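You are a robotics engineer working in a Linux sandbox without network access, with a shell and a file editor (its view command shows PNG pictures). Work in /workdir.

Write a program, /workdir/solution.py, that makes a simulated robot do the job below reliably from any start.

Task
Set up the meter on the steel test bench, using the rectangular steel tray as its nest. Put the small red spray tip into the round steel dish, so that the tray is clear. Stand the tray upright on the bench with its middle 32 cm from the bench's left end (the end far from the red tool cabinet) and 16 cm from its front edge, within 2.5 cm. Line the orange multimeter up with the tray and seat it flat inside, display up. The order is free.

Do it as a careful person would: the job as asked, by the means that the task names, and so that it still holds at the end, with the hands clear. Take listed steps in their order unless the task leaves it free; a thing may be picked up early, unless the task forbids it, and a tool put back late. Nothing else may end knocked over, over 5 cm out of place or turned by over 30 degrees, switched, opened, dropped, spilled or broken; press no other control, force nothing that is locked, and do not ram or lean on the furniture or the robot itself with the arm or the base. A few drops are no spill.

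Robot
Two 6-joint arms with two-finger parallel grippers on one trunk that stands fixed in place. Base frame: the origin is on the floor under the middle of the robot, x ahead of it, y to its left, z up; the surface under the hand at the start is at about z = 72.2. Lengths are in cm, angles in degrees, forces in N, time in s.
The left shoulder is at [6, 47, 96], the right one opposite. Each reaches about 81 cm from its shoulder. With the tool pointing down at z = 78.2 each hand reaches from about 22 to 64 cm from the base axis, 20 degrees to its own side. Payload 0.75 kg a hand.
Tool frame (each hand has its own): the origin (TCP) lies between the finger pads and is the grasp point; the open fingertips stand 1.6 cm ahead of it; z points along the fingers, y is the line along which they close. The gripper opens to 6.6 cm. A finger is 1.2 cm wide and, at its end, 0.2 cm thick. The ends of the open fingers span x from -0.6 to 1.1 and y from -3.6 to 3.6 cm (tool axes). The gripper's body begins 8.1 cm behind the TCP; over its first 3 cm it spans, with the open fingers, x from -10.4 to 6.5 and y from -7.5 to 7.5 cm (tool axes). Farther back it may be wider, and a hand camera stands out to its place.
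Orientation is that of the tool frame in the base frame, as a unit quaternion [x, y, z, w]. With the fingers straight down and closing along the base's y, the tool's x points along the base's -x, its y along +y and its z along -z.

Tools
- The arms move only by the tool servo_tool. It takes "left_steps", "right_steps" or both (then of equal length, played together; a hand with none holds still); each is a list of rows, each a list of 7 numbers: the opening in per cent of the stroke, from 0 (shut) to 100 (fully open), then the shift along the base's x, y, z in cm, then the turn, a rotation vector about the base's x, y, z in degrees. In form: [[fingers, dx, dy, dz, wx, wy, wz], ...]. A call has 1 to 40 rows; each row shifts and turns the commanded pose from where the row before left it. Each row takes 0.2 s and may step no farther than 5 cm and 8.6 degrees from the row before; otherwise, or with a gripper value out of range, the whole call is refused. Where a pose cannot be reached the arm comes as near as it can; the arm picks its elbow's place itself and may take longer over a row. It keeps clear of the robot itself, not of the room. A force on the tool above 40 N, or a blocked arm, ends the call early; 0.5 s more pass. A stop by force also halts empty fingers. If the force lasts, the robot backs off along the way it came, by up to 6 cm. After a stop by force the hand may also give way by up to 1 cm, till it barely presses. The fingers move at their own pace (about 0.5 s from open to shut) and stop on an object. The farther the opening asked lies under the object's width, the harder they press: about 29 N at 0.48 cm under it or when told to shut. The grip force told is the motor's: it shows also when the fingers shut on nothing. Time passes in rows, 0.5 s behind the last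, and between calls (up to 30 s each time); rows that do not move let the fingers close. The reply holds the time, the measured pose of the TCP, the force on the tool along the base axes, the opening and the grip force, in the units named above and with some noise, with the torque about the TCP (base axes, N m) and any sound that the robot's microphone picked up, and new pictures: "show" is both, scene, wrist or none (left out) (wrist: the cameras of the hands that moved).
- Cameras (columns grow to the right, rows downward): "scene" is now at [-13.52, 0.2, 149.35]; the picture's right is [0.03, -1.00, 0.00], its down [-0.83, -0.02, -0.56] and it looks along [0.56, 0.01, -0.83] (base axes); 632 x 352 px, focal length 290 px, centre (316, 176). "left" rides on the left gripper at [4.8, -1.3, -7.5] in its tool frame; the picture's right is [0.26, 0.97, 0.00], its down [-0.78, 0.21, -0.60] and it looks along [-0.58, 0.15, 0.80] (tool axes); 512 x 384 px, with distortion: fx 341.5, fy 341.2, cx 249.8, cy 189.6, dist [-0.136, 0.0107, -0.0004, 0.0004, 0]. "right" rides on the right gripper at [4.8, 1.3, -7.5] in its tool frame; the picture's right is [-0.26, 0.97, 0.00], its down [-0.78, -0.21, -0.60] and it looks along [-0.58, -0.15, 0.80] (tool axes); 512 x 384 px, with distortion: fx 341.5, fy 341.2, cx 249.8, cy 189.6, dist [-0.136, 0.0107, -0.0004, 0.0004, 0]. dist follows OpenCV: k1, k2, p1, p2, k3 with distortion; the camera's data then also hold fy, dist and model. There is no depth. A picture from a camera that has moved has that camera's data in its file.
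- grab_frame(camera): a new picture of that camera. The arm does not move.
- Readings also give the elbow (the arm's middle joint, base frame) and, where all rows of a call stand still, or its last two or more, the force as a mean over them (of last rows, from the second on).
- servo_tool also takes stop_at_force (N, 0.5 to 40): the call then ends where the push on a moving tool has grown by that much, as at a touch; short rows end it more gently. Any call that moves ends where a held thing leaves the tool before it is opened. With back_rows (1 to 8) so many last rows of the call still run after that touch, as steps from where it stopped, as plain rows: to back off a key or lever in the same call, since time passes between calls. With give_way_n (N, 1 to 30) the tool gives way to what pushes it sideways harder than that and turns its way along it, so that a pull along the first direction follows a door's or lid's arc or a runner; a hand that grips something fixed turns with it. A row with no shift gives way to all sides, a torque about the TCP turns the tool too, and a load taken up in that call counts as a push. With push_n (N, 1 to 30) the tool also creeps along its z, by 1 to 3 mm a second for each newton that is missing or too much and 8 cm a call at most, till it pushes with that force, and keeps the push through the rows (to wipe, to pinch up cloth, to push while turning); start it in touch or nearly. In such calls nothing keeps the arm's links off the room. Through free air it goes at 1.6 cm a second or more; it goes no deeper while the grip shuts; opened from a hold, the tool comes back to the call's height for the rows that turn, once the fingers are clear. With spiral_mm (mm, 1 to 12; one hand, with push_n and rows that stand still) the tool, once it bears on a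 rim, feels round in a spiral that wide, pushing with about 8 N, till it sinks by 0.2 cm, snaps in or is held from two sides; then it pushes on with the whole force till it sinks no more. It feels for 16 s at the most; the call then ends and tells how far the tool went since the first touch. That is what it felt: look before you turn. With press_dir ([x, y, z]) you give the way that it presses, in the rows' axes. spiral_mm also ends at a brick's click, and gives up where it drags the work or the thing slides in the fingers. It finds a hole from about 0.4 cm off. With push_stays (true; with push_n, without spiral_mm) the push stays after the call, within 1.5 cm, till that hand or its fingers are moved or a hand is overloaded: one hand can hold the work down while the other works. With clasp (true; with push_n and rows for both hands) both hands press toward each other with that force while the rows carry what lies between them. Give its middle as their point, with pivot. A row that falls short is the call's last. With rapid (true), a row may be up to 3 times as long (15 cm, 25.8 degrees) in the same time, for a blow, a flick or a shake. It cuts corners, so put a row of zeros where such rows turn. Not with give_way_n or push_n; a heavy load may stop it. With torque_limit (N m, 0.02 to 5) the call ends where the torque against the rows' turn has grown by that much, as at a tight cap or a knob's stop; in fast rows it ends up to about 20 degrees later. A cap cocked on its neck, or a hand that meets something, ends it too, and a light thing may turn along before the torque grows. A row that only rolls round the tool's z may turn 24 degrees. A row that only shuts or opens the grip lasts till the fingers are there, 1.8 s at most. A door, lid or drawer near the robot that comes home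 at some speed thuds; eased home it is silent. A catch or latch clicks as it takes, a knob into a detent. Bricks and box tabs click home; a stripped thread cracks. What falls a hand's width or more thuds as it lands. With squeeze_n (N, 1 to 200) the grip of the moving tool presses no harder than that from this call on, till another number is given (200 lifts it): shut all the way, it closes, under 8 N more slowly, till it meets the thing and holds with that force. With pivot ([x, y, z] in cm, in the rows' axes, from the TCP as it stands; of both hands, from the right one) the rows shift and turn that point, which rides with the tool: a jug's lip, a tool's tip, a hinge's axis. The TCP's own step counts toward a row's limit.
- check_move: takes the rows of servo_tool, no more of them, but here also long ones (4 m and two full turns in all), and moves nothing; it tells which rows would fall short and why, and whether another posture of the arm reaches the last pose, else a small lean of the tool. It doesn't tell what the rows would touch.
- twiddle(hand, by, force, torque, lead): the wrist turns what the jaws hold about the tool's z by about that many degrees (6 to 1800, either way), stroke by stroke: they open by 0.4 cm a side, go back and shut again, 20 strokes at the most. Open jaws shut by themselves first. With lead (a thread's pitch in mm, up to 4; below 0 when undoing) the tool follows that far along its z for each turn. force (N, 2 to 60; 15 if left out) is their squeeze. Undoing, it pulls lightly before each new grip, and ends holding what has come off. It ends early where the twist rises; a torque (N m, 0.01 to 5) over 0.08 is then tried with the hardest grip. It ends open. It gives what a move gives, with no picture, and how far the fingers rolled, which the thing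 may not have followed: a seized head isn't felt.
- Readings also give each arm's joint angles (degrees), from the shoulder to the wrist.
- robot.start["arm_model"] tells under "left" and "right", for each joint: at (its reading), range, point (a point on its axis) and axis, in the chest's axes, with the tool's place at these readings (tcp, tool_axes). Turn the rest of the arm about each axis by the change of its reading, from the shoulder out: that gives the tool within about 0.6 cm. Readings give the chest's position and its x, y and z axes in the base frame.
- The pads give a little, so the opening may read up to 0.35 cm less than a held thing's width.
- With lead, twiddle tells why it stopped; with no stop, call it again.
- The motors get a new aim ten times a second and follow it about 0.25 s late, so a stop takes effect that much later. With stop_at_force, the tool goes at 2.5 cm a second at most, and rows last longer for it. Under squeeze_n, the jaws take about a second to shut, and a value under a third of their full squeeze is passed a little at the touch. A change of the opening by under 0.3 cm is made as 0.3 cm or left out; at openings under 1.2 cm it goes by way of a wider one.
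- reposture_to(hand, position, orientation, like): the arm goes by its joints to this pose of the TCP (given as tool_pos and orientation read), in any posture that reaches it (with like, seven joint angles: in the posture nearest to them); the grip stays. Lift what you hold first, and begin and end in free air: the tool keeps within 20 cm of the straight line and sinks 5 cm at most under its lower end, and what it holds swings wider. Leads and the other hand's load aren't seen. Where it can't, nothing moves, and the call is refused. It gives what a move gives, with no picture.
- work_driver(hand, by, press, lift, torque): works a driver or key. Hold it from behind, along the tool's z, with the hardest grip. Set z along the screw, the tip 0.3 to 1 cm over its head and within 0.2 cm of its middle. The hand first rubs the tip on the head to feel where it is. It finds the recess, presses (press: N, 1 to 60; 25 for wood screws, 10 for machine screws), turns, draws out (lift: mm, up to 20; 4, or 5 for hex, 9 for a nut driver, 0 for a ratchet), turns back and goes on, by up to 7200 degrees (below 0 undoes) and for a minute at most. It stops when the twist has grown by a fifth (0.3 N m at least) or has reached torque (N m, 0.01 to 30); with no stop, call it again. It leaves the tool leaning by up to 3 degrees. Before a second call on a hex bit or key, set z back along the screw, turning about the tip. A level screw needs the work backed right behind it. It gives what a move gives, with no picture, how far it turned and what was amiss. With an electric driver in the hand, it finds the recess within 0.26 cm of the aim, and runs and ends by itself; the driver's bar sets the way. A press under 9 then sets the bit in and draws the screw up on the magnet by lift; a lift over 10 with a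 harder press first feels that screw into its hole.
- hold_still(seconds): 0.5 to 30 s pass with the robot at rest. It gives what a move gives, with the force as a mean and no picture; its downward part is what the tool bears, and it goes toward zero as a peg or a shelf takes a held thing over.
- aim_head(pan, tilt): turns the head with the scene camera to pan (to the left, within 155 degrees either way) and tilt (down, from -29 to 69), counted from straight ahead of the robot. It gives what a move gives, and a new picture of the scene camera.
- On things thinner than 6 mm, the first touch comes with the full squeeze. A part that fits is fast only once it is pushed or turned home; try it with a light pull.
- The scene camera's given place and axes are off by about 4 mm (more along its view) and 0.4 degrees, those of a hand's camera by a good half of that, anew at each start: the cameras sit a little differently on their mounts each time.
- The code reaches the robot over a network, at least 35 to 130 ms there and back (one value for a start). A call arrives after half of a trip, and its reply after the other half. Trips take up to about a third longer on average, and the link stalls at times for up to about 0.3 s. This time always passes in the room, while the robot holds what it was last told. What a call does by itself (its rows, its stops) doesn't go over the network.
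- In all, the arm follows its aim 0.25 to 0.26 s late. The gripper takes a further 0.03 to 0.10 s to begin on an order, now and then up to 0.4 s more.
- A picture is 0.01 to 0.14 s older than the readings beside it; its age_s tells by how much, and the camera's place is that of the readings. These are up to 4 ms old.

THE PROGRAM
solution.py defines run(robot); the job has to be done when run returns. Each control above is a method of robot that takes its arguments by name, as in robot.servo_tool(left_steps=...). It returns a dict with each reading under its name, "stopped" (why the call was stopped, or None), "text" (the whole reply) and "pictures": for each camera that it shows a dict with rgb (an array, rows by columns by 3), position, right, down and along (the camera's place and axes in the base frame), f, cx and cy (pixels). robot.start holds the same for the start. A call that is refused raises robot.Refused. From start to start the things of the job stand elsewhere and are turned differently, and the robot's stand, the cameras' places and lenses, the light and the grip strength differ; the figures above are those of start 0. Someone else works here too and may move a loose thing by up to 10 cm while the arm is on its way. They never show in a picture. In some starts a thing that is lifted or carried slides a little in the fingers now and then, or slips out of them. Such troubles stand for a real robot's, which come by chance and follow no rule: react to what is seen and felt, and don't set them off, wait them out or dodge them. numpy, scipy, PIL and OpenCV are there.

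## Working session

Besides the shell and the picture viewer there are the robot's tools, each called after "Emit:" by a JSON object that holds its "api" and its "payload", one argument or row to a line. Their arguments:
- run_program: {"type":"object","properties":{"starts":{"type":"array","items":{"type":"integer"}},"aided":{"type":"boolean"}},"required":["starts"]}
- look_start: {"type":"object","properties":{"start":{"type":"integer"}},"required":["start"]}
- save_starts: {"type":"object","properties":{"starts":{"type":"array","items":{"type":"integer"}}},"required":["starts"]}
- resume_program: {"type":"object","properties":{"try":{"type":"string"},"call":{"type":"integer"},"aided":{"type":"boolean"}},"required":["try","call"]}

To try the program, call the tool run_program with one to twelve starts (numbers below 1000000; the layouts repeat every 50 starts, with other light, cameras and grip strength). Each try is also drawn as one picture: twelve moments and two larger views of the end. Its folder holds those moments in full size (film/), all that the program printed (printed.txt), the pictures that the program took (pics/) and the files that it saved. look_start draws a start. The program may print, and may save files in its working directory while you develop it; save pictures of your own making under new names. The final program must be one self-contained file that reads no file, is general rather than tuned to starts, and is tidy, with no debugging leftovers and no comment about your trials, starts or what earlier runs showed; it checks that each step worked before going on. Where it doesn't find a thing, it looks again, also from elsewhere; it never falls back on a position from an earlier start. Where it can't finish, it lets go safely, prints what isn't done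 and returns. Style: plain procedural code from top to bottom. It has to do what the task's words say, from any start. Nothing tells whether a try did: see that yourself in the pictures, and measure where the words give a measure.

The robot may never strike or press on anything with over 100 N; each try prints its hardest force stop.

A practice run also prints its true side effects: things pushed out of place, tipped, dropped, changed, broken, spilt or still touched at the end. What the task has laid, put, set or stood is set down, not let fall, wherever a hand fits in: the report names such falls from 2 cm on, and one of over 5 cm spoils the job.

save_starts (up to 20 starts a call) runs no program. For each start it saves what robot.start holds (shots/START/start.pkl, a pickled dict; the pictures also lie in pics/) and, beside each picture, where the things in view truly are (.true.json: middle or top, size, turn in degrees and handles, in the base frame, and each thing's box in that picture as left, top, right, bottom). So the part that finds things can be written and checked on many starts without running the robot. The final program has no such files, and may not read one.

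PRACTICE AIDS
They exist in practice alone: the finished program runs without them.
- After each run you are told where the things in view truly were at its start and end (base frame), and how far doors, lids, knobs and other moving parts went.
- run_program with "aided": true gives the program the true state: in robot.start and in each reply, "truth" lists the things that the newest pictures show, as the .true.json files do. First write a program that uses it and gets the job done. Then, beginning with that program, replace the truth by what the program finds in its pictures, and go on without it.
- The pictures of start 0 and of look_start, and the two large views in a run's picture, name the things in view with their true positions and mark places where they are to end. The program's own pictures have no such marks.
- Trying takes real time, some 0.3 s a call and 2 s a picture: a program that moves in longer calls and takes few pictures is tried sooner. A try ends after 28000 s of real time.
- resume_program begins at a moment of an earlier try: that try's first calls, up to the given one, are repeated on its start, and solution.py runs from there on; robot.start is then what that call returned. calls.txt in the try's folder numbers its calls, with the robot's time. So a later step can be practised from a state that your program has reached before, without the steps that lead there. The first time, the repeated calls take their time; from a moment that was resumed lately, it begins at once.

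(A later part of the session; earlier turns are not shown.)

```bash
cd /workdir; cat src/b_arm.py src/c_plan.py
```

```text
# ---------------------------------------------------------------- the arms

HANDS = ("left", "right")
JOINTS = [0, 1, 3, 4, 5, 6]
SAG = np.array([0.0, 0.027, 0.009, 0.035, 0.023, 0.0])          # degrees for each cm of lever
FRICTION = np.array([0.14, 0.43, 0.26, 0.03, 0.15, 0.13])       # degrees, without load
STIFFNESS = np.array([230.0, 240.0, 510.0, 90.0, 200.0, 50.0])  # N cm for each degree
# What an arm's readings may be off by: its joints, its camera's place and axes, and a shift against the head camera.
OFFSETS = np.r_[1.0, 0.7, 0.7, 2.2, 2.2, 2.5, [0.2] * 3, [0.35] * 3, [0.7] * 3]
SLOTS = {"left": slice(0, 15), "right": slice(15, 30), "meter": slice(30, 33), "tray": slice(33, 36)}
MARGINS = np.array([[1, 1, 24, 1, 1, 1], [-1] * 6])             # kept from the joints' ends; the elbow stays bent
OPENING = 6.6


def aim(toward, lean, roll=0.0):
    """Tool axes with the fingers leaning from straight down toward a heading."""
    n, lean = heading(toward), np.radians(lean)
    z = n * np.sin(lean) - UP * np.cos(lean)
    x = -n * np.cos(lean) - UP * np.sin(lean)
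    return np.c_[x, np.cross(z, x), z] @ spin(UP * np.radians(roll))


def new_job(robot):
    """All that is known: the arms, the things, and one Kalman filter over their errors."""
    start = robot.start
    job = dict.fromkeys(("bench", "goal", "meter", "tray", "likely tray", "dish", "tip"))
    job.update(robot=robot, doubt=np.diag(np.r_[OFFSETS, OFFSETS, np.ones(6)] ** 2), failed=[], balance=np.zeros(6))
    chest, axes = np.array(start["chest position"]), np.array(start["chest axes"])
    for hand in HANDS:
        model = start["arm_model"][hand]
        job[hand] = {"at": np.radians(model["at"])[JOINTS],
                     "limits": np.radians(np.array(model["range"])[JOINTS].T + MARGINS),
                     "points": chest + np.array(model["point"])[JOINTS] @ axes,
                     "axes": unit(np.array(model["axis"])[JOINTS] @ axes),
                     "tcp": chest + np.array(model["tcp"]) @ axes,
                     "tool": Rot.from_matrix((np.array(model["tool_axes"]) @ axes).T).as_matrix(),
                     "error": np.zeros(15), "touch": np.zeros(3), "grip": 100.0, "stopped": False}
    take(job, start)
    for hand in HANDS:
        relax(job[hand])
    return job


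def forward(arm, q):
    """Tool place, tool axes, Jacobian and joint places at these joint angles."""
    turn, shift, axes, points = np.eye(3), np.zeros(3), [], []
    for axis, point, angle in zip(arm["axes"], arm["points"], q - arm["at"]):
        axes.append(turn @ axis)
        points.append(turn @ point + shift)
        step = spin(axes[-1] * angle)
        turn, shift = step @ turn, step @ (shift - points[-1]) + points[-1]
    p, axes, points = turn @ arm["tcp"] + shift, np.array(axes), np.array(points)
    return p, turn @ arm["tool"], np.vstack([np.cross(axes, p - points).T, axes.T]), points


def inverse(arm, p, tool, q, low=-np.inf, high=np.inf):
    """Joint angles near q, and within limits, that come as near to a pose as they can."""
    scale = np.r_[1, 1, 1, 20, 20, 20]
    for _ in range(40):
        at, axes, jac, _ = forward(arm, q)
        miss, jac = np.r_[p - at, spin_of(tool @ axes.T)] * scale, jac * scale[:, None]
        if norm(miss) < 0.005:
            break
        for _ in range(3):
            step = np.linalg.solve(jac.T @ jac + 0.5 * np.eye(6), jac.T @ miss)
            jac = jac * np.where(step > 0, q < high, q > low)
        q = np.clip(q + step * 0.3 / max(np.abs(step).max(), 0.3), low, high)
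    return q


def error_map(arm, q):
    """How an arm's offsets shift and turn its camera about the tool point (cm, degrees)."""
    _, tool, jac, _ = forward(arm, q)
    m = np.zeros((6, 15))
    m[:, :6] = jac * np.r_[[np.pi / 180] * 3, 1, 1, 1][:, None]
    m[:3, 6:9], m[3:, 9:12], m[:3, 12:] = tool, tool, np.eye(3)
    return m


def tool_error(arm, q):
    e = error_map(arm, q) @ (arm["error"] * np.r_[[1] * 6, [0] * 6, [1] * 3])
    return e[:3], spin(np.radians(e[3:]))


def lead(arm, q):
    """The pose to command so that the soft joints come to rest at q and press with the arm's push."""
    p, tool, jac, points = forward(arm, q)
    sag = SAG * jac[2]
    load = np.cross(jac[3:].T, p + tool @ arm["touch"] - points) @ arm["push"] / STIFFNESS
    friction = FRICTION + 0.45 * np.abs(sag + 0.5 * load)
    return forward(arm, q + np.radians(sag + load + arm["slack"] * friction + arm["bias"]))[:2]


def relax(arm):
    """The arm's command is now the one that holds it where it is."""
    arm["slack"], arm["bias"], arm["push"] = np.zeros(6), np.zeros(6), np.zeros(3)
    arm["command"] = lead(arm, arm["q"])


def take(job, reply):
    """Notes a reply's readings, corrected by what is known of each arm's offsets."""
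    fresh = reply is not job.get("reply")  # DEV
    job["reply"] = reply
    for hand in HANDS:
        arm = job[hand]
        arm["read"] = np.array(reply[hand + "_tool_pos"]), Rot.from_quat(reply[hand + "_orientation"]).as_matrix()
        arm["q"] = inverse(arm, *arm["read"], np.radians(reply[hand + "_joint angles"])[JOINTS])
        shift, turn = tool_error(arm, arm["q"])
        arm["p"], arm["R"] = arm["read"][0] + shift, turn @ arm["read"][1]
        arm["width"] = reply[hand + "_gripper_width"]
    if fresh: LOG.append(dict(reply=reply, job=copy.deepcopy({k: v for k, v in job.items() if k not in ("robot", "reply", "clutter")})))  # DEV


def between(a, b, t):
    return a[0] + t * (b[0] - a[0]), spin(t * spin_of(b[1] @ a[1].T)) @ a[1]


def row_count(a, b, step, turn):
    return int(max(1, np.ceil(norm(b[0] - a[0]) / step), np.ceil(np.degrees(norm(spin_of(b[1] @ a[1].T))) / turn)))


def play(job, commands, show, rest):
    """Sends a list of commanded poses for each hand. False if the robot stopped short."""
    rows = {hand: [] for hand in commands}
    for poses in zip(*commands.values()):
        n = max(row_count(job[hand]["command"], pose, 4.8, 8.4) for hand, pose in zip(commands, poses))
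        for hand, pose in zip(commands, poses):
            p, tool = job[hand]["command"]
            row = np.r_[pose[0] - p, np.degrees(spin_of(pose[1] @ tool.T))] / n
            rows[hand] += [[job[hand]["grip"], *row.tolist()]] * n
            job[hand]["command"] = pose
    for hand in rows:
        rows[hand] += [[job[hand]["grip"], 0, 0, 0, 0, 0, 0]] * rest
    total = max(map(len, rows.values()))
    for first in range(0, total, 40):
        steps = {hand + "_steps": part[first:first + 40] for hand, part in rows.items()}
        try:
            take(job, job["robot"].servo_tool(show=show if first + 40 >= total else "none", **steps))
            trouble = job["reply"]["stopped"] or "out of reach" in job["reply"]["text"] and "out of reach"
        except job["robot"].Refused as refusal:
            trouble = str(refusal)
        if trouble:
            print("Stopped:", trouble)
            for hand in commands:
                relax(job[hand])
                job[hand]["stopped"] = True
            return False
    return True


def move(job, ways, step=3.5, show="none", rest=1, learn=0.6):
    """Takes each hand through its list of poses, and learns from what it then misses the last one by."""
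    legs = {hand: list(zip([(job[hand]["p"], job[hand]["R"])] + way, way)) for hand, way in ways.items()}
    counts = np.max([[row_count(a, b, step, min(6.5, 3 * step)) for a, b in way] for way in legs.values()], axis=0)
    commands, aims = {hand: [] for hand in ways}, {}
    for hand in ways:
        arm, q = job[hand], job[hand]["q"]
        for (a, b), n in zip(legs[hand], counts):
            for k in range(n):
                before, (p, tool) = q, between(a, b, (k + 1) / n)
                for _ in range(2):
                    shift, turn = tool_error(arm, q)
                    q = inverse(arm, p - shift, turn.T @ tool, q, *arm["limits"])
                arm["slack"] = np.clip(arm["slack"] + np.degrees(q - before) / 0.1, -1, 1)
                commands[hand].append(lead(arm, q))
        aims[hand] = q
    if not play(job, commands, show, rest):
        return False
    for hand in ways:
        miss = np.degrees(aims[hand] - job[hand]["q"]) * [0, 1, 1, 0, 1, 0]
        job[hand]["bias"] = np.clip(job[hand]["bias"] + learn * miss, -1.5, 1.5)
        job[hand]["miss"] = ways[hand][-1][0] - job[hand]["p"]  # DEV
    print("   #%d" % (len(LOG) - 1), *["%s %s %s F%d" % (h[0], job[h]["miss"], np.degrees(job[h]["q"][3:]).round(), norm(job["reply"][h + "_force"])) for h in ways])  # DEV
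    return all(norm(way[-1][0] - job[hand]["p"]) < 2.5 for hand, way in ways.items())


def set_grip(job, hand, width):
    job[hand]["grip"] = 100 * width / OPENING
    return play(job, {hand: []}, "none", 4)


def high_way(arm, p, tool):
    """A way to a pose that lies above everything on the bench. Halfway the tool is turned as by the joints,
    since the shortest turn may wind the wrist up."""
    q = inverse(arm, p, tool, arm["at"])
    q[3:] = q[3:] if q[4] > 0 else q[3:] * [1, -1, 1] + [np.pi, 0, np.pi]
    turned = forward(arm, (arm["q"] + wrap(q, 2 * np.pi)) / 2)[1]
    first, last = (np.r_[end[:2], max(end[2], BENCH_Z + 18)] for end in (arm["p"], p))
    return [(first, arm["R"]), ((first + last) / 2, turned), (last, tool), (p, tool)]


def travel(job, poses, show="none"):
    ways = {hand: high_way(job[hand], *pose) for hand, pose in poses.items()}
    return move(job, ways, step=4.2, show=show, rest=2, learn=0.3)


def unwind(job, hand, pose):
    """Takes an arm by its joints to a pose, in the usual posture. Its command is then known exactly."""
    try:
        take(job, job["robot"].reposture_to(hand=hand, position=pose[0].tolist(), like=[0, 0, 0, 100, 0, 80, 0],
                                            orientation=Rot.from_matrix(pose[1]).as_quat().tolist()))
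    except job["robot"].Refused as refusal:
        print("Stopped:", refusal)
        return
    relax(job[hand])
    if not job["reply"]["stopped"]:
        job[hand].update(command=pose, stopped=False)


def hand_balls(width):
    """Balls [x, y, z, radius] in tool axes that cover a hand."""
    finger = [[0.2, 0.1, 1.2, 0.6], [0.3, 0.3, 0, 0.9], [0.5, 0.6, -1.7, 1.3], [0.7, 0.8, -3.8, 1.9],
              [0.5, 1.2, -6.5, 2.2]]
    body = [[0, y, -9.8, 2.4] for y in (-5.3, -2, 2, 5.3)]
    body += [[4.6, 0, -8.3, 1.9], [-4, 0, -13, 2.2], [-8, 0, -11.5, 3.0], [0, 0, -14, 3.5], [0, 0, -19, 3.5]]
    return np.array([[x, side * (width / 2 + y), z, r] for side in (-1, 1) for x, y, z, r in finger] + body)


def mask_balls(pic, points, radii):
    depth = (points - pic["position"]) @ pic["along"]
    for centre, radius, far in zip(np.round(project(pic, points)).astype(int), radii, depth):
        if far > 3:
            cv2.circle(pic["free"], centre.tolist(), int(radius * pic["f"] / far + 0.5), 0, -1)


def picture(job, camera):
    """A camera's picture from the newest reply, or else a fresh one."""
    pictures = job["reply"]["pictures"]
    if camera not in pictures:
        pictures.update(job["robot"].grab_frame(camera=camera)["pictures"])
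    return pictures[camera]


def scene_picture(job):
    """The newest scene picture, with 1 in "free" where the robot does not hide the bench."""
    pic = picture(job, "scene")
    pic = dict(pic, free=np.ones(pic["rgb"].shape[:2], np.float32))
    for arm in (job[hand] for hand in HANDS):
        balls, joints = hand_balls(arm["width"]), forward(arm, arm["q"])[3]
        mask_balls(pic, arm["p"] + balls[:, :3] @ arm["R"].T, balls[:, 3] + 0.4)
        mask_balls(pic, np.linspace(joints[[1, 2]], joints[[2, 4]], 10).reshape(-1, 3), [4.5] * 20)
    platform = np.array([[x, y, PLATFORM[2]] for x in (PLATFORM[0] + 0.8, -15) for y in (-60, 60)])
    cv2.fillConvexPoly(pic["free"], cv2.convexHull(project(pic, platform).astype(np.int32)), 0)
    return pic


def hand_picture(job, hand):
    """A hand's newest picture, its place corrected by the arm's offsets, with 0 in "free" where hands are."""
    arm, other, pic = job[hand], job[HANDS[hand == "left"]], picture(job, hand)
    tcp, tool = arm["read"]
    free = np.ones(pic["rgb"].shape[:2], np.float32)
    finger = np.linspace([[-0.55, 0, 2.0], [1.0, 0, 1.9], [1.0, 0.4, 1.9], [-0.55, 0.4, 2.0]],
                         [[-2.3, 0, -5.5], [4.0, 0, -5.5], [4.0, 3.3, -5.5], [-2.3, 3.3, -5.5]], 9).reshape(-1, 3)
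    for side in (-1, 1):
        points = tcp + (finger + [0, arm["width"] / 2 - 0.12, 0]) * [1, side, 1] @ tool.T
        cv2.fillConvexPoly(free, cv2.convexHull(project(pic, points).astype(np.int32)), 0)
    e = error_map(arm, arm["q"]) @ arm["error"]
    turn = spin(np.radians(e[3:]))
    pic = dict(pic, free=free, position=tcp + e[:3] + turn @ (pic["position"] - tcp), pivot=tcp + e[:3],
               **{name: turn @ pic[name] for name in ("right", "down", "along")})
    balls = hand_balls(other["width"])
    mask_balls(pic, other["p"] + balls[:, :3] @ other["R"].T, balls[:, 3] + 0.3)
    return pic


def note(job, name, pose):
    """Takes a thing's pose from the head camera, unless that only confirms what is known more exactly."""
    known, slot = job[name], SLOTS[name]
    same = known is not None and norm(pose[:2] - known[:2]) < 0.6 and abs(wrap(pose[3] - known[3], 180)) < 4
    if name == "tray" and same:
        job["doubt"][slot, slot] += np.diag([0.02, 0.02, 0.3])
        return
    job[name] = pose
    job["doubt"][slot], job["doubt"][:, slot] = 0, 0
    job["doubt"][slot, slot] = np.diag([0.1, 0.1, 0.6] if name == "meter" else [0.25, 0.15, 2.5])


def observe(job, hand, name, least_view=0.2):
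    """Refines a thing's pose and an arm's offsets by that hand's picture. False if it does not show it there."""
    arm, known, pic = job[hand], job[name].copy(), hand_picture(job, hand)
    known[:3] = pic["pivot"] + (known[:3] - pic["pivot"]) @ spin(np.radians([*known[4:], 0]))
    if name == "tray":
        pic = without(pic, job["meter"], METER)
    effect = np.zeros((6, 6))
    effect[:3, :3], effect[:3, 5] = np.eye(3), np.radians(np.cross(UP, known[:3] - pic["pivot"]))
    effect[[3, 4, 5], [5, 3, 4]] = 1
    m = np.zeros((6, 36))
    m[:, SLOTS[hand]], m[[0, 1, 3], SLOTS[name]] = -effect @ error_map(arm, arm["q"]), np.eye(3)
    job["doubt"][SLOTS[hand], SLOTS[hand]] += np.diag((0.08 * OFFSETS) ** 2)
    expected = m @ job["doubt"] @ m.T + np.diag(np.square([0.08, 0.08, 0.08, 0.3, 0.25, 0.25]))
    spread = 1.2 * np.sqrt(np.diag(expected)) + [0.3, 0.3, 0.2, 1, 0.7, 0.7]
    fit = (fit_meter if name == "meter" else fit_tray)(pic, known, spread, pic["pivot"])
    miss, weight = fit["pose"] - known, np.linalg.inv(expected + fit["doubt"])
    print("   observe", hand, name, miss, "view %.2f found %.2f chi %.1f" % (fit["view"], fit["found"], miss @ weight @ miss), np.sqrt(np.diag(fit["doubt"])))  # DEV
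    if fit["view"] < least_view or fit["found"] < 0.7 or miss @ weight @ miss > 45:
        return False
    gain = job["doubt"] @ m.T @ weight
    job["doubt"] = job["doubt"] - gain @ m @ job["doubt"]
    for key, slot in SLOTS.items():
        if key in HANDS:
            job[key]["error"] += (gain @ miss)[slot]
        elif job[key] is not None:
            job[key][[0, 1, 3]] += (gain @ miss)[slot]
    take(job, job["reply"])
    return True


# ---------------------------------------------------------------- planning

UPPER_ARM, FOREARM, HAND = 30.6, 30.0, 20.0
LEVELS = np.array([-0.6, 3.6, 4.3, 5.7, 9.0, 11.8, 30.0])
CLASP_HEIGHT, CLASP_LEAN = 3.1, 52
PUSH_HEIGHT = 2.6
GYRATION = 7.6     # how far out from its middle the meter rubs on the bench
EDGE_MARGIN = 6.0  # how near to the bench's edge the meter's middle may come
SIDE = {"left": 1, "right": -1}
FINGERTIP = {hand: np.array([0.2, SIDE[hand] * OPENING / 2, 1.6]) for hand in HANDS}  # the lower one in a clasp
SHUT_TIP = np.array([0.2, 0, 1.6])
SHUT_EDGES = np.array([[x, side * y, z] for side in (-1, 1)
                       for x, y, z in ((-0.6, 0.2, 1.6), (1.1, 0.2, 1.6), (-1.05, 1.0, -0.5), (1.7, 1.0, -0.5))])
SLIDE, HALFWAY, OVER_RIM = 0.6, 2.1, 4.3  # heights at which things are carried


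def ramp(value, easy, limit):
    """A cost: 0 while a value is easy, 1 at its limit, and more beyond."""
    return np.maximum((value - easy) / (limit - easy), 0) ** 2


def room(job, **instead):
    """How far each place on the grid lies from whatever is at least as tall as each of the levels."""
    meter, tray, dish, tip = ({**job, **instead}[name] for name in ("meter", "tray", "dish", "tip"))
    heights = job["clutter"].copy()
    if tip is not None:
        heights[norm(GRID - tip, axis=-1) < 1.2] = LEVELS[1]
    if tray is not None:
        heights[np.abs(beyond(GRID, tray, TRAY) + 0.1) < 0.3] = LEVELS[1]
    if dish is not None:
        heights[np.abs(norm(GRID - dish[:2], axis=-1) - DISH[0] + 0.3) < 0.5] = LEVELS[2]
    if meter is not None:
        heights[beyond(GRID, meter, METER) < 0] = LEVELS[3]
    heights[GRID[..., 0] < PLATFORM[0]] = LEVELS[5]
    return np.dstack([cv2.distanceTransform(np.uint8(heights < level - 0.01), cv2.DIST_L2, 5) / 2 for level in LEVELS])


def clearance(space, points):
    cells = np.clip(np.round((points[..., :2] - GRID[0, 0]) * 2).astype(int), 0, np.array(GRID.shape[:2]) - 1)
    above = np.float32(np.maximum(points[..., 2:] - BENCH_Z - LEVELS, 0))
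    return np.sqrt((space[cells[..., 0], cells[..., 1]] ** 2 + above ** 2).min(-1))


def hand_cost(job, hand, p, tool, space, width=OPENING, reach=(51, 58)):
    """How near poses bring an arm to its reach, to its joints' limits, to a straight wrist, or to other things."""
    y, z = tool[..., 1], tool[..., 2]
    out = p - HAND * z - job[hand]["points"][1] - job[hand]["error"][12:]
    far, level, ahead = norm(out, axis=-1), norm(out[..., :2], axis=-1), unit(out * [1, 1, 0])
    dip = np.arccos(np.clip((far ** 2 + FOREARM ** 2 - UPPER_ARM ** 2) / (2 * far * FOREARM), -1, 1))
    dip = (dip - np.arctan2(out[..., 2], level))[..., None]
    forearm = ahead * np.cos(dip) - UP * np.sin(dip)
    elbow_height = (out - FOREARM * forearm)[..., 2]
    hinge = unit(np.cross(forearm, z))
    twist, bend, roll = (np.degrees(np.arccos(np.clip((a * b).sum(-1), -1, 1)))
                         for a, b in ((hinge, np.cross(UP, ahead)), (forearm, z), (hinge, y)))
    balls = hand_balls(width)
    gaps = clearance(space, p[..., None, :] + balls[:, :3] @ np.swapaxes(tool, -1, -2)) - balls[:, 3]
    return (ramp(far, *reach) + ramp(level, 25, 14) + ramp(elbow_height, 9.5, 7) + ramp(bend, 32, 13)
            + ramp(bend, 100, 122) + ramp(twist, 110, 160) + ramp(roll, 120, 165)
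            + ramp(gaps, 0.5 + 0.6 * balls[:, 3], 0.15 * balls[:, 3]).max(-1))


def meter_room(poses, space):
    """How far the meter lies from other things at these poses."""
    return clearance(space + 9 * (LEVELS < 0), underside(poses, 2.0)).min(-1)


def plan_view(job, hand, target, shared=False):
    """The cost of a pose from which a hand's camera has a point in the middle of its picture, and that pose.
    If both hands share the view, each keeps to its own side of the point."""
    toward = bearing(target - job[hand]["points"][1])
    options = np.array([(turn, lean) for turn in (0, -20, 20, -40, 40) for lean in (0, 10, 20, 30)])
    tools = np.array([aim(toward + turn, lean) for turn, lean in options])
    places = target - tools @ [-10.5, 2.5 * SIDE[hand], 17.5]
    balls = hand_balls(OPENING)
    aside = SIDE[hand] * (places[:, None, 1] + tools[:, 1] @ balls[:, :3].T - target[1]) - balls[:, 3]
    costs = hand_cost(job, hand, places, tools, room(job)) + np.abs(options) @ [0.002, 0.005]
    costs += shared * ramp(aside.min(1), 4, 2)
    return costs.min(), (places[costs.argmin()], tools[costs.argmin()])


def raised(pose, height):
    return pose * [1, 1, 0, 1, 0, 0] + np.r_[0, 0, BENCH_Z + height, 0, 0, 0]


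def aligned(pose, other):
    """The other pose, with that of its two headings which lies nearer to this one's."""
    return raised(other + np.round((pose - other) / 180) * [0, 0, 0, 180, 0, 0], 0)


def clasp_pose(pose, hand, toward, gap=0.0, lift=0.0):
    """The pose of a hand that heads this way with its lower fingertip at the middle of the meter's long side."""
    outward = heading(pose[..., 3]) * SIDE[hand] * np.sign(heading(pose[..., 3])[..., 1:2])
    point = outward * (METER[0] + gap + 0.56 * np.abs(np.cross(outward, heading(toward))[..., 2:])) + UP * CLASP_HEIGHT
    point = point + np.cross(np.radians(pose[..., [4, 5, 3]]) * [1, 1, 0], point)
    tool = aim(toward, CLASP_LEAN, -90 * SIDE[hand])
    return pose[..., :3] + point + UP * lift - tool @ FINGERTIP[hand], tool


def plan_carry(job, starts, end, space):
    """For poses of the meter: the effort of lifting it between both hands and carrying it to an end pose, and the
    heading that each hand best keeps on the way. A stretched arm cannot squeeze within its force limit."""
    ends = aligned(starts, end)
    path = np.vstack([np.linspace(raised(starts, OVER_RIM), raised(ends, OVER_RIM), 3), [raised(ends, 1.4)]])
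    effort, towards = 0, {}
    for hand in HANDS:
        options = wrap(end[3] - 90, 180) - 90 * SIDE[hand] + np.arange(-15, 16, 5)
        costs = [hand_cost(job, hand, *clasp_pose(starts, hand, toward, 0.5, 0.6), space, reach=(43.5, 47.5))
                 + hand_cost(job, hand, *clasp_pose(path, hand, toward), space, reach=(44, 56)).max(0)
                 + ramp(np.abs(wrap(toward - starts[:, 3], 180)), 6, 30) + ramp(abs(wrap(toward - end[3], 180)), 0, 30)
                 for toward in options]
        effort, towards[hand] = effort + np.min(costs, axis=0) / 2, options[np.argmin(costs, axis=0)]
    return effort, towards


def seat_effort(job, starts):
    """How hard it is to seat the meter from these poses, and how much it is there in the tray's way."""
    space = room(job, meter=None, tip=None, tray=job["goal"])
    crowding = ramp(np.minimum(meter_room(starts, space), beyond(starts, job["goal"], TRAY)), 3.2, 0.8)
    return plan_carry(job, starts, job["goal"], space)[0] + crowding


def staging_place(job):
    """Where the meter is best taken from: beside the tray's place, within easy reach of both hands."""
    goal = job["goal"]
    poses = np.array([goal - [back, aside, 0, 0, 0, 0]
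                      for back in np.arange(-2, 16, 0.5) for aside in np.arange(8, 21, 0.5)])
    poses = poses[on_bench(job["bench"], poses, EDGE_MARGIN + 0.7)]
    return poses[(seat_effort(job, poses) + 0.01 * norm(poses - goal, axis=1)).argmin()]


def push_path(meter, pushes):
    """How the meter slides and turns ahead of a push, and where the pushed point goes, from just short of it.
    Each push is the heading of a side, how far from its middle and how long."""
    side, along, length = pushes.T
    travel = np.linspace(0, length, 5)
    turn = travel * along / GYRATION ** 2
    path = np.tile(raised(meter, 0), turn.shape + (1,))
    path[..., :3] -= (travel * np.sinc(turn / 2 / np.pi))[..., None] * heading(meter[3] + side + np.degrees(turn) / 2)
    path[..., 3] += np.degrees(turn)
    outward, half = heading(path[..., 3] + side), np.where(side % 180, METER[1], METER[0])
    points = path[..., :3] + outward * half[:, None] + np.cross(UP, outward) * along[:, None] + PUSH_HEIGHT * UP
    return path, np.vstack([points[:1] + 1.2 * outward[:1], points])


def pushing_edge(tool, forward):
    """From the tool point to the edge of the shut fingers that is foremost in a direction, level with their tip."""
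    edges = SHUT_EDGES @ np.swapaxes(tool, -1, -2)
    weights = np.exp(20 * edges @ forward[..., None])
    return (edges * weights).sum(-2) / weights.sum(-2) * [1, 1, 0] + tool @ SHUT_TIP * UP


def push_options(job, meter, space):
    """The pushes that can be made on a meter at this pose: each with its cost, its end, and how a hand makes it."""
    pushes = np.array([(side, along * (2.7 if side % 180 else 5.1), length) for side in range(0, 360, 90)
                       for along in np.linspace(-1, 1, 7) for length in (1.5, 3, 4.5, 6, 8, 10)])
    path, points = push_path(meter, pushes)
    stances = [(hand, turn, lean) for hand in HANDS for turn in (0, -40, 40, -80, 80) for lean in (0, 20, -20)]
    tools = np.array([[aim(meter[3] + side + 180 + turn, lean) for side in range(0, 360, 90)]
                      for _, turn, lean in stances])
    tools = tools[:, pushes[:, 0].astype(int) // 90]
    edges = pushing_edge(tools, -heading(path[3, :, 3] + pushes[:, 0] + 4 * np.sign(pushes[:, 1])))
    costs = np.array([hand_cost(job, hand, points[[0, 1, 3, 5]] - edge, tool, space, 0).max(0)
                      + abs(turn) / 400 + (lean < 0) / 10
                      for (hand, turn, lean), tool, edge in zip(stances, tools, edges)])
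    for hand, point in job["failed"]:
        costs[[stance[0] == hand for stance in stances]] += 0.5 * (norm(points[0] - point, axis=1) < 2.5)
    gaps = meter_room(path, space)
    crowding = ramp(gaps[1:] + np.maximum(1.2 - gaps[0], 0), 2.2, 0.8).max(0)
    risks = np.maximum(costs.min(0), crowding) + ~on_bench(job["bench"], path[-1], EDGE_MARGIN)
    return [{"cost": 0.4 + 0.5 * risks[k], "end": path[-1, k], "push": pushes[k], "from": points[0, k],
             "hand": stances[best][0], "tool": tools[best, k], "edge": edges[best, k]}
            for k, best in enumerate(costs.argmin(0)) if risks[k] < 1]


def plan_push(job, target):
    """The first of up to five pushes that bring the meter most cheaply to a target, or None if none does any good."""
    def outlook(poses):
        far = norm(poses[:, :2] - target[:2], axis=1) / 8 + np.abs(wrap(poses[:, 3] - target[3], 180)) / 45
        efforts = seat_effort(job, np.vstack([target, poses]))
        return 1.6 * far + np.tanh(1.5 * (efforts[1:] - efforts[0]))

    space, plans = room(job, meter=None), [(outlook(job["meter"][None])[0], 0, None, job["meter"])]
    best = plans[0]
    for _ in range(5):
        longer = [(spent + option["cost"], first or option, option["end"])
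                  for _, spent, first, pose in plans if spent + 0.4 < best[0]
                  for option in push_options(job, pose, space)]
        if not longer:
            break
        ahead, cells = outlook(np.array([pose for _, _, pose in longer])), {}
        for plan in sorted([(plan[0] + rest, *plan) for plan, rest in zip(longer, ahead)], key=lambda plan: plan[0]):
            cells.setdefault(tuple(np.round((aligned(target, plan[3]) - target) / [5, 5, 1, 25, 1, 1])), plan)
        plans = list(cells.values())[:7]
        best = min(best, plans[0], key=lambda plan: plan[0])
    return best[2]


def wall_pose(pose, wall, along, turn, lean, back=0.0):
    """A hand's pose with its fingers astride one of the tray's walls, or drawn back from there."""
    point = heading(wall) * TRAY + heading(wall + 90) * along + UP * 1.3
    tool = aim(pose[3] + wall + turn, lean)
    return place(point[None], pose)[0] - tool @ [0.2, 0, 1.6 + back], tool


def plan_tray(job, end):
    """The hand and the grip on a wall by which the tray is best taken to this pose, or None."""
    grips = [(wall, along, turn, lean) for wall in range(0, 360, 90) for along in (0, -3, 3) for turn in (-90, 90)
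             for lean in (0, 15, 30)]
    poses = [[wall_pose(pose, *grip) for grip in grips] for pose in np.linspace(job["tray"], end, 3)]
    places, tools = (np.array([[pose[k] for pose in row] for row in poses]) for k in (0, 1))
    awkward = np.array([0.002 * (wall % 180) + 0.04 * abs(along) + 0.005 * lean for wall, along, _, lean in grips])
    start, way = room(job, tray=None), room(job, tray=None, tip=None)
    costs = np.array([np.maximum(hand_cost(job, hand, places[0], tools[0], start, 4),
                                 hand_cost(job, hand, places, tools, way, 4).max(0)) + awkward for hand in HANDS])
    hand, k = np.unravel_index(costs.argmin(), costs.shape)
    print("   plan_tray", HANDS[hand], grips[k], costs.min())  # DEV
    return (HANDS[hand], grips[k]) if costs.min() < 2 else None


def pinch_pose(spot, toward, lean, back=0.0):
    """A hand's pose with its fingertips at the disc of a tip that lies on this spot, or drawn back from there."""
    tool = aim(toward, lean)
    return spot + 0.4 * UP - tool @ (SHUT_TIP + [0.8 * np.sin(np.radians(lean)), 0, back]), tool


def plan_pinch(job, hand, spots, width, best_lean, space):
    """The cost, the spot, the heading and the lean of the best pinch at one of these spots."""
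    toward = bearing(spots[0] - job[hand]["points"][1])
    options = [(spot, toward + turn, lean)
               for spot in spots for turn in range(-105, 106, 15) for lean in range(0, 46, 9)]
    costs = hand_cost(job, hand, *map(np.array, zip(*[pinch_pose(*option) for option in options])), space, width)
    costs += [0.05 * norm(spot - spots[0]) + 0.002 * abs(turned - toward) + 0.003 * lean
              + ramp(abs(lean - best_lean), 0, 45) for spot, turned, lean in options]
    return costs.min(), options[costs.argmin()]


def plan_drop(job, hand, best_lean):
    spots = at_height(job["dish"][:2], DISH_FLOOR + 0.4) + np.vstack([np.zeros(3), 2 * heading(np.arange(0, 360, 45))])
    return plan_pinch(job, hand, spots, 4.0, best_lean, room(job, tip=None))


def plan_tip(job, spot):
    """The hand, the opening and the pinch by which the tip is best picked up for the dish, or None."""
    plans, space = [], room(job, tip=None)
    for hand in HANDS:
        reach, drop = plan_drop(job, hand, 15)
        for width in (5.4, 4.0):
            cost, pinch = plan_pinch(job, hand, [spot], width, drop[2], space)
            plans.append((reach + cost + 0.2 * (5.4 - width), hand, width, pinch))
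    best = min(plans, key=lambda plan: plan[0])
    print("   plan_tip", best, plan_drop(job, best[1], best[3][2]))  # DEV
    return best[1:] if best[0] < 5 else None
```

```bash
cd /workdir; cat src/d_job.py
```

```text
# ---------------------------------------------------------------- looking

PARKED = {"left": (np.array([30.0, 44, 105]), aim(0, 0)), "right": (np.array([28.0, -40, 107]), aim(0, 0))}
HEAD_VIEWS = ((0, 56), (14, 62), (-16, 62), (0, 46))
SQUEEZE, METER_WEIGHT = 11.0, 4.4
MOST_STEPS, MOST_FAILURES = 20, 5


def park(job):
    """Takes the hands out of the head camera's way, and sets an arm to rights that was stopped."""
    for _ in range(2):
        away = {hand: PARKED[hand] for hand in HANDS if norm(job[hand]["p"] - PARKED[hand][0]) > 3}
        for hand in away:
            job[hand]["grip"] = 100.0
        if not away or travel(job, away):
            break
    for hand in HANDS:
        if (job[hand]["stopped"] or job[hand]["q"][4] < 0) and job[hand]["p"][2] > BENCH_Z + 15:
            unwind(job, hand, PARKED[hand])


def look_at(job, hands, xy, height):
    for hand in hands:
        job[hand]["grip"] = 100.0
    views = {hand: plan_view(job, hand, at_height(xy[:2], height), len(hands) > 1)[1] for hand in hands}
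    return travel(job, views, "wrist")


def nearer_hand(job, xy):
    return min(HANDS, key=lambda hand: plan_view(job, hand, at_height(xy[:2], 0))[0])


def on_tray(job):
    """Whether any part of the meter lies over the tray."""
    return job["tray"] is not None and beyond(underside(job["meter"]), job["tray"], TRAY).min() < -1.0


def seated(job):
    edge = underside(job["meter"])
    return beyond(edge, job["tray"], TRAY).max() < 0.5 and np.ptp(edge[:, 2]) < 1.6


def tip_in_dish(job):
    return job["tip"] is not None and norm(job["tip"] - job["dish"][:2]) < DISH[0] - 0.5


def tray_off(job):
    return norm(job["tray"][:2] - job["goal"][:2])


def still_there(job, hands, name, planned, enough=any):
    """Whether these hands' newest pictures show a thing where it was when the step was planned."""
    return enough([observe(job, hand, name) for hand in hands]) and norm(job[name][:2] - planned[:2]) < 2


def scene_shows_meter(job):
    """Whether the newest scene picture shows the meter where it is thought to lie."""
    fit = fit_meter(scene_picture(job), job["meter"], FLAT * [2, 2, 1, 8, 1, 1])
    print("   scene_shows_meter", fit["pose"] - job["meter"], fit["view"], fit["found"])  # DEV
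    return fit["view"] > 0.3 and fit["found"] > 0.75 and norm(fit["pose"][:2] - job["meter"][:2]) < 1.5


def see_tip(job, hand, near):
    """Notes where a hand's newest picture shows the tip round about a point. False if it shows none."""
    tip = find_tip(without(hand_picture(job, hand), job["meter"], METER), norm(GRID - near[:2], axis=-1) < 15)
    job["tip"] = job["tip"] if tip is None else tip
    return tip is not None


def see_meter(job, hands):
    """Notes the meter's pose, with its height and tilt, from these hands' newest pictures. False if none shows it."""
    pics = [hand_picture(job, hand) for hand in hands]
    fits = [fit_meter(pic, job["meter"], np.array([1, 1, 1, 4, 8, 8.0])) for pic in pics]
    for fit in fits: print("   see_meter", fit["pose"], fit["view"], fit["found"], np.sqrt(np.diag(fit["doubt"])))  # DEV
    fits = [fit for fit in fits if fit["view"] > 0.2 and fit["found"] > 0.65]
    if fits:
        weights = [np.linalg.inv(fit["doubt"] + np.diag(np.square([0.15, 0.15, 0.15, 0.7, 0.7, 0.7]))) for fit in fits]
        job["meter"] = np.linalg.solve(sum(weights), sum(weight @ fit["pose"] for weight, fit in zip(weights, fits)))
    return bool(fits)


def read_scene(job):
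    """Notes all that the newest scene picture shows, and gives the names of these things."""
    pic = scene_picture(job)
    bench = job["bench"] = job["bench"] or find_bench(pic)
    if bench is None:
        return set()
    goal = np.array([bench["back"] - BENCH_DEPTH + FROM_FRONT, bench["left"] - FROM_LEFT]) @ axes_of(bench["turn"])
    job["goal"] = flat_pose(goal, bench["turn"] + 90)
    meter = find_meter(pic, bench)
    if meter is None:
        return {"bench"}
    note(job, "meter", meter)
    pic = without(pic, meter, METER)
    tip = find_tip(pic, on_bench(bench, GRID, 7))
    if tip is not None:
        job["tip"], pic = tip, without(pic, flat_pose(tip), TIP)
    (dish, dish_score), (job["likely tray"], tray_score) = find_vessels(pic, bench)
    if dish_score > SURE:
        job["dish"] = dish
    if tray_score > SURE and not on_tray(job):
        note(job, "tray", job["likely tray"])
    for name, size in (("meter", METER), ("tray", TRAY), ("dish", DISH)):
        pic = pic if job[name] is None else without(pic, job[name], size, 1.2)
    job["clutter"] = clutter_heights(pic if tip is None else without(pic, flat_pose(tip), TIP, 1), bench)
    seen = {"bench": True, "meter": True, "dish": dish_score > SURE, "tip": tip is not None, "tray": tray_score > SURE}
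    return {name for name in seen if seen[name]}


def survey(job):
    """Finds all things anew with the hands out of the way. Gives the names of those that could not be found."""
    park(job)
    missing = {"bench", "meter", "dish", "tray", "tip"}
    for pan, tilt in HEAD_VIEWS:
        take(job, job["robot"].aim_head(pan=pan, tilt=tilt))
        missing -= read_scene(job)
        if missing - {"tray", "tip"}:
            continue
        if on_tray(job) or "tray" in missing:
            missing = missing - {"tray"} if inspect_tray(job) else missing | {"tray"}
        if tip_in_dish(job) or missing == {"tip"} and search_tip(job):
            missing -= {"tip"}
        park(job)
        if not missing:
            break
    return sorted(missing)


def inspect_tray(job):
    """Looks closely for the tray wherever it may stand, and at how the meter lies in it."""
    for guess in (job["tray"], job["likely tray"], job["meter"]):
        if guess is not None:
            note(job, "tray", raised(guess, 0))
            look_at(job, ["left"], guess, 3)
            if not observe(job, "left", "tray"):
                continue
            if not on_tray(job):
                return True
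            if see_meter(job, ["left"]):
                job["meter"][2] += BENCH_Z + TRAY_FLOOR - underside(job["meter"])[:, 2].min()
                return True
    job["tray"] = None
    return False


def search_tip(job):
    """Looks for the tip with the hands' cameras: where it was last, and round the dish, the tray and the meter."""
    for xy in (job["tip"], job["dish"], job["tray"], job["meter"]):
        if xy is not None:
            hand = nearer_hand(job, xy)
            look_at(job, [hand], xy, 0)
            if see_tip(job, hand, xy):
                return True
            park(job)
    return False


# ---------------------------------------------------------------- one hand: the tray and the tip

def withdraw(job, hand, width, show="none"):
    """Opens a hand and draws it back along its fingers."""
    arm = job[hand]
    set_grip(job, hand, width)
    return move(job, {hand: [(arm["p"] - 6 * arm["R"][:, 2], arm["R"])]}, step=2, show=show)


def move_tray(job, target):
    """Carries the tray to a pose by one of its walls, just clear of the bench."""
    grip = plan_tray(job, aligned(job["tray"], target))
    if grip is None:
        return False
    hand, grip = grip
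    planned = job["tray"].copy()
    if not (look_at(job, [hand], planned, 2) and still_there(job, [hand], "tray", planned)
            and travel(job, {hand: wall_pose(job["tray"], *grip, 4)}, "wrist")
            and still_there(job, [hand], "tray", planned)):
        return False
    start, end = job["tray"], aligned(job["tray"], target)
    job[hand]["grip"] = 100 * 4 / OPENING
    done = (move(job, {hand: [wall_pose(start, *grip, 3), wall_pose(start, *grip)]}, step=0.8)
            and set_grip(job, hand, 0)
            and move(job, {hand: [wall_pose(raised(pose, SLIDE), *grip) for pose in (start, end)]}, step=1.2)
            and move(job, {hand: [wall_pose(end, *grip)]}, step=0.4))
    print("   tray width", job[hand]["width"])  # DEV
    withdraw(job, hand, 3.5)
    return done


def tip_spot(job):
    inside = beyond(job["tip"], job["tray"], TRAY) < 0
    return at_height(job["tip"], TRAY_FLOOR if inside else 0)


def pick_tip(job):
    """Pinches the tip by its disc and lifts it. Gives the hand that holds it and its pinch, or None."""
    plan = plan_tip(job, tip_spot(job))
    if plan is None:
        return None
    hand, width, (planned, toward, lean) = plan
    if not look_at(job, [hand], planned, 1):
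        return None
    observe(job, hand, "tray")
    job[hand]["grip"] = 100 * width / OPENING
    for back in (6, 3):
        if not see_tip(job, hand, planned) or norm(job["tip"] - planned[:2]) > 2:
            return None
        pose = pinch_pose(tip_spot(job), toward, lean, back)
        if not (travel(job, {hand: pose}, "wrist") if back > 4 else move(job, {hand: [pose]}, step=1.5, show="wrist")):
            return None
    if not see_tip(job, hand, planned) or norm(job["tip"] - planned[:2]) > 2:
        return None
    spot = fit_tip(hand_picture(job, hand), tip_spot(job))
    if (move(job, {hand: [pinch_pose(spot, toward, lean, back) for back in (2, 0)]}, step=0.8)
            and set_grip(job, hand, 0) and holds_tip(job, hand)
            and move(job, {hand: [pinch_pose(spot + 4.2 * UP, toward, lean)]}, step=1.2) and holds_tip(job, hand)):
        return hand, (spot, toward, lean)
    withdraw(job, hand, 4)
    return None


def holds_tip(job, hand):
    print("   tip width", job[hand]["width"])  # DEV
    return 0.6 < job[hand]["width"] < 3.4


def see_dish(job):
    """Notes where the newest scene picture shows the dish, unless the arm hides it."""
    pic = without(without(scene_picture(job), job["meter"], METER), job["tray"], TRAY)
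    dish, score = find_dish(pic, job["bench"])
    print("   see_dish", dish[:2], score)  # DEV
    if score > SURE and norm(dish[:2] - job["dish"][:2]) < 12:
        job["dish"] = dish


def move_tip(job):
    """Takes the tip to the dish, just above the rims, and sets it down there; failing that, puts it back."""
    held = pick_tip(job)
    if held is None:
        return False
    hand, pinch = held
    for short, height in ((11, 4.5), (10.5, 5.2), (0, 5.2), (0, 5.2)):
        spot, toward, lean = plan_drop(job, hand, pinch[2])[1]
        height = height if beyond(np.linspace(pinch[0], spot, 20), job["meter"], METER).min() > 4 else 7
        above = at_height(spot[:2] - short * unit(spot[:2] - pinch[0][:2]), height)
        done = move(job, {hand: [pinch_pose(above, toward, lean)]}, step=2, show="scene") and holds_tip(job, hand)
        if done:
            see_dish(job)
        if not done or norm(above[:2] - job["dish"][:2]) < 3.2:
            break
    if done:
        move(job, {hand: [pinch_pose(spot, toward, lean)]}, step=0.7)
    elif holds_tip(job, hand):
        move(job, {hand: [pinch_pose(at_height(pinch[0][:2], height), *pinch[1:]), pinch_pose(*pinch)]}, step=1.2)
    job["tip"] = None
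    withdraw(job, hand, 4, "wrist")
    return see_tip(job, hand, job[hand]["p"]) and tip_in_dish(job)


def push_meter(job, plan):
    """Slides and turns the meter on the bench with the shut fingers of one hand."""
    hand, tool, planned = plan["hand"], plan["tool"], job["meter"].copy()

    def way():
        return [(point - plan["edge"], tool) for point in push_path(job["meter"], plan["push"][None])[1][:, 0]]

    print("   push", plan["hand"], plan["push"], plan["cost"], plan["end"])  # DEV
    if not (look_at(job, [hand], planned, 3) and still_there(job, [hand], "meter", planned)):
        return False
    if not (travel(job, {hand: (way()[0][0] + 6 * UP, tool)}, "both")
            and (still_there(job, [hand], "meter", planned) or scene_shows_meter(job))):
        return False
    done = (set_grip(job, hand, 0) and move(job, {hand: way()[:1]}, step=1.2)
            and move(job, {hand: way()[1:]}, step=0.8, learn=0))
    if not done:
        job["failed"].append((hand, plan["from"]))
    back = job[hand]["p"] + 1.2 * heading((plan["end"] if done else planned)[3] + plan["push"][0])
    move(job, {hand: [(back, tool), (back + 6 * UP, tool)]}, step=1.5)
    return done


# ---------------------------------------------------------------- both hands: the meter

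def between_fingertips(job):
    """The pose of the line from the left lower fingertip to the right one, and its length."""
    left, right = (job[hand]["p"] + job[hand]["R"] @ FINGERTIP[hand] for hand in HANDS)
    return np.r_[(left + right) / 2, bearing(right - left), 0, 0], norm(right - left)


def levelled(pose):
    """The pose that the meter takes if it swings level about its clasped middle."""
    return np.r_[place(CLASP_HEIGHT * UP[None], pose)[0] - CLASP_HEIGHT * UP, pose[3], 0, 0]


def mark_hold(job, hold):
    """Notes how the meter lies between the fingertips. False if that is no safe hold."""
    line, hold["width"] = between_fingertips(job)
    hold["offset"] = line - levelled(job["meter"])
    print("   hold", hold["offset"], "width %.2f" % hold["width"], job["meter"], dev_truth(job))  # DEV
    return norm(hold["offset"][:3] - UP * CLASP_HEIGHT) < 1.8 and abs(hold["width"] - 2 * METER[0]) < 1.4


def squeeze(job):
    """Has both hands press toward each other from where they now are."""
    inward = heading(between_fingertips(job)[0][3])
    for hand in HANDS:
        job[hand].update(slack=np.zeros(6), bias=np.zeros(6), push=SIDE[hand] * inward * SQUEEZE)
    return play(job, {hand: [lead(job[hand], job[hand]["q"])] for hand in HANDS}, "none", 1)


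def clasp(job, hold):
    """Brings both lower fingertips against the meter, looking again on the way. False if it is not between them.
    Hands that point away from the robot touch with their fingertips' near corners, so they are set farther out."""
    planned, toe = job["meter"].copy(), (hold["left"] - hold["right"] + 180) / 2
    shift = job["balance"] + [np.interp(toe, [-2, 5], [0, 0.35]), 0, 0, 0, 0, 0]

    def poses(gaps, lift):
        return {hand: clasp_pose(job["meter"] + shift, hand, hold[hand], gap, lift) for hand, gap in zip(HANDS, gaps)}

    def go(gaps, lift, **options):
        return move(job, {hand: [pose] for hand, pose in poses(gaps, lift).items()}, **options)

    for hand in HANDS:
        job[hand]["touch"] = FINGERTIP[hand]
    return (look_at(job, HANDS, planned, 3) and still_there(job, HANDS, "meter", planned, any if on_tray(job) else all)
            and travel(job, poses((3, 3), 6), "wrist") and still_there(job, HANDS, "meter", planned)
            and go((1.5, 1.5), 1.5, step=2, show="wrist") and still_there(job, HANDS, "meter", planned)
            and go((0.7, 0.9), 0.2, step=1) and go((0.15, 0.6), 0, step=0.4)
            and move(job, {"right": [poses((0, -0.3), 0)["right"]]}, step=0.4, learn=0)
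            and squeeze(job) and squeeze(job) and mark_hold(job, hold))


def carry(job, hold, end, look=False):
    """Takes the clasped meter to a pose in short moves, keeping up the squeeze till it is about to land.
    In a lift a stretched arm goes first, so that the other does not bear down on it. False if it does not get there."""
    if hold["lost"]:
        return False
    start = levelled(job["meter"])
    count = int(max(norm(end[:3] - start[:3]) / 4.6, abs(end[3] - start[3]) / 12)) + 1
    for k, pose in enumerate(np.linspace(start, end, count + 1)[1:]):
        line, ways = pose + hold["offset"], {}
        for hand in HANDS:
            arm, inward, tool = job[hand], SIDE[hand] * heading(line[3]), aim(hold[hand], CLASP_LEAN, -90 * SIDE[hand])
            arm["push"] = inward * SQUEEZE + UP * METER_WEIGHT / 2
            if pose[2] < BENCH_Z + 1:
                arm.update(push=inward * 0.6 * SQUEEZE, slack=np.zeros(6))
            ways[hand] = [(line[:3] - inward * hold["width"] / 2 - tool @ FINGERTIP[hand], tool)]
            if k == 0 and end[2] > start[2] + 1.5:
                stretch = norm(arm["p"] - HAND * tool[:, 2] - arm["points"][1])
                ways[hand].insert(0, (arm["p"] + UP * np.interp(stretch, [42, 47], [0, 1]), arm["R"]))
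        moved = move(job, ways, step=0.7, learn=0.4, show="wrist" if look and k == count - 1 else "none")
        line, width = between_fingertips(job)
        job["meter"] = pose + wrap(line - hold["offset"] - pose)
        print("   carry", job["meter"] - pose, "width %.2f" % width, dev_truth(job))  # DEV
        hold.update(lost=job["left"]["stopped"] or abs(width - hold["width"]) > 0.7, width=width)
        if hold["lost"] or not moved:
            return False
    return not look or see_meter(job, HANDS) and mark_hold(job, hold)


def unclasp(job):
    """Eases the squeeze and takes both hands out and up."""
    outward = -heading(between_fingertips(job)[0][3])
    for hand in HANDS:
        job[hand]["push"], job[hand]["bias"] = np.zeros(3), np.zeros(6)
    for out, up, step in ((0.7, 0.3, 0.5), (2.5, 6, 1.8)):
        move(job, {hand: [(job[hand]["p"] + SIDE[hand] * out * outward + up * UP, job[hand]["R"])] for hand in HANDS},
             step=step, learn=0)


def swing(pose):
    """That part of the meter's tilt which is about the line between the fingertips."""
    axis = axes_of(pose[3])[0]
    return axis * (pose[4:] @ axis)


def downhill(tilt):
    return unit(tilt[::-1] * [1, -1])


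def lift_meter(job, hold):
    """Lifts the clasped meter above the tray's rim. False if it fails to, or if one end hangs low enough to
    catch the rim. If that end sank in the lift, the next clasp is made nearer to it."""
    was_level = norm(swing(job["meter"])) < 4
    if not carry(job, hold, raised(job["meter"], OVER_RIM), look=True):
        return False
    if norm(swing(job["meter"])) < 4:
        return True
    job["balance"][:2] += 0.3 * was_level * downhill(swing(job["meter"]))
    return False


def line_up(job, hold):
    """Brings the held meter over the tray, by what the hands' cameras show of both. False if the tray is not there."""
    for _ in range(4):
        if not (carry(job, hold, raised(aligned(job["meter"], job["tray"]), OVER_RIM), look=True)
                and any([observe(job, hand, "tray", 0.06) for hand in HANDS])
                and see_meter(job, HANDS) and mark_hold(job, hold)):
            return False
        miss = levelled(job["meter"]) - aligned(job["meter"], job["tray"])
        across, along = axes_of(job["tray"][3]) @ miss[:2]
        print("   line_up %.2f %.2f" % (across, along), miss)  # DEV
        if abs(across) < 0.55 and abs(along) < 0.3 and abs(miss[3]) < 3:
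            break
    return True


def lower_in(job, hold):
    """Lowers the held meter into the tray. If an end or a side catches on the rim, draws it off that wall."""
    target, axes, hanging = aligned(job["meter"], job["tray"]), axes_of(job["meter"][3]), swing(job["meter"])
    for _ in range(3):
        if not carry(job, hold, raised(target, HALFWAY), look=True):
            break
        tilts = axes @ (job["meter"][4:] - hanging)
        edges = job["meter"][2] - BENCH_Z + METER[[1, 0]] * np.radians(np.abs(tilts))
        caught = (np.abs(tilts) > 4.5) & (edges > TRAY[2] - np.array([0.8, 0.2]))
        print("   lower_in tilt", tilts, edges, caught)  # DEV
        if not caught.any():
            break
        target[:2] += 0.6 * downhill((tilts * caught) @ axes)
    return carry(job, hold, raised(target, TRAY_FLOOR + 0.2))


def set_down(job, hold, pose):
    """Carries the held meter on to a free place on the bench and lowers it there."""
    away = [raised(job["meter"], OVER_RIM), raised(pose, OVER_RIM)] if on_tray(job) else []
    return all(carry(job, hold, step) for step in [*away, raised(pose, HALFWAY), raised(pose, 0.2)])


def seat(job, hold):
    """Takes the clasped meter into the tray, from the bench or from the rim. If the tray is gone, it is put back."""
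    home, perched = job["meter"].copy(), on_tray(job)
    if (lift_meter(job, hold) or perched) and (line_up(job, hold) or perched):
        return lower_in(job, hold)
    set_down(job, hold, home)
    return False


def unseat(job, hold):
    """Takes the clasped meter out of the tray. If it would not clear the rim, it is put back."""
    if lift_meter(job, hold):
        return set_down(job, hold, aligned(job["meter"], staging_place(job)))
    lower_in(job, hold)
    return False


def carry_meter(job, action):
    """Clasps the meter between both hands, seats or unseats it, and lets go."""
    end = job["tray"] if action is seat else staging_place(job)
    effort, towards = plan_carry(job, job["meter"][None], end, room(job, meter=None, tip=None))
    hold = {"lost": False, **{hand: towards[hand][0] for hand in HANDS}}
    print("   carry_meter", effort, hold)  # DEV
    if effort[0] > 2:
        return False
    done = clasp(job, hold) and action(job, hold)
    unclasp(job)
    return done


# ---------------------------------------------------------------- the job

def undone(job):
    checks = {"the tip is not in the dish": tip_in_dish(job), "the tray is not in its place": tray_off(job) < 1.8,
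              "the meter is not seated in the tray": seated(job)}
    return [text for text, good in checks.items() if not good]


def next_step(job):
    """Does what is next to do, by how things now stand."""
    if not tip_in_dish(job) and beyond(job["tip"], job["tray"], TRAY) > 0:
        return move_tip(job)
    if on_tray(job):
        return carry_meter(job, unseat if seated(job) or not tip_in_dish(job) else seat)
    target = staging_place(job)
    now, best = seat_effort(job, np.array([job["meter"], target]))
    print("   effort %.2f %.2f" % (now, best), target)  # DEV
    push = plan_push(job, target) if now > best + 0.2 else None
    if push is not None:
        return push_meter(job, push)
    if tray_off(job) > 0.9 or abs(wrap(job["tray"][3] - job["goal"][3], 180)) > 8:
        return move_tray(job, job["goal"])
    if not tip_in_dish(job):
        return move_tip(job)
    return carry_meter(job, seat)


def dev_truth(job):  # DEV
    return " ".join("%s(%.1f %.1f %.1f %d %d)" % (t["name"].split()[-1][-5:], *t["centre"], t["yaw"], t["tilt"]) for t in job["reply"].get("truth", []) if t["name"] in ("orange multimeter", "steel drip tray", "red spray tip"))  # DEV
  # DEV
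  # DEV
def run(robot):
    """Surveys the bench and takes the next step, till the survey shows the job done or no more can be done."""
    import contextlib  # DEV
    with open("dev.txt", "w") as f, contextlib.redirect_stdout(f):  # DEV
        try: work(robot)  # DEV
        finally: pickle.dump(LOG, open("log.pkl", "wb"))  # DEV
    print("".join(l.replace("== done ", "")[0] for l in open("dev.txt") if l.startswith(("== done", "Stop"))), open("dev.txt").readlines()[-1])  # DEV
def work(robot):  # DEV
    job, failures = new_job(robot), 0
    for step in range(MOST_STEPS + 1):
        missing = survey(job)
        print("== t", job["reply"]["time"], missing, *["%s %s" % (k, None if job[k] is None else job[k].round(1).tolist()) for k in ("goal", "meter", "tray", "dish", "tip")], dev_truth(job))  # DEV
        left = ["the %s was not found" % name for name in missing] or undone(job)
        if missing or not left or step == MOST_STEPS or failures == MOST_FAILURES:
            break
        failures = 0 if next_step(job) else failures + 1
        print("== done", not failures)  # DEV
    park(job)
    print("Not done: " + "; ".join(left) if left else "Done.")
```

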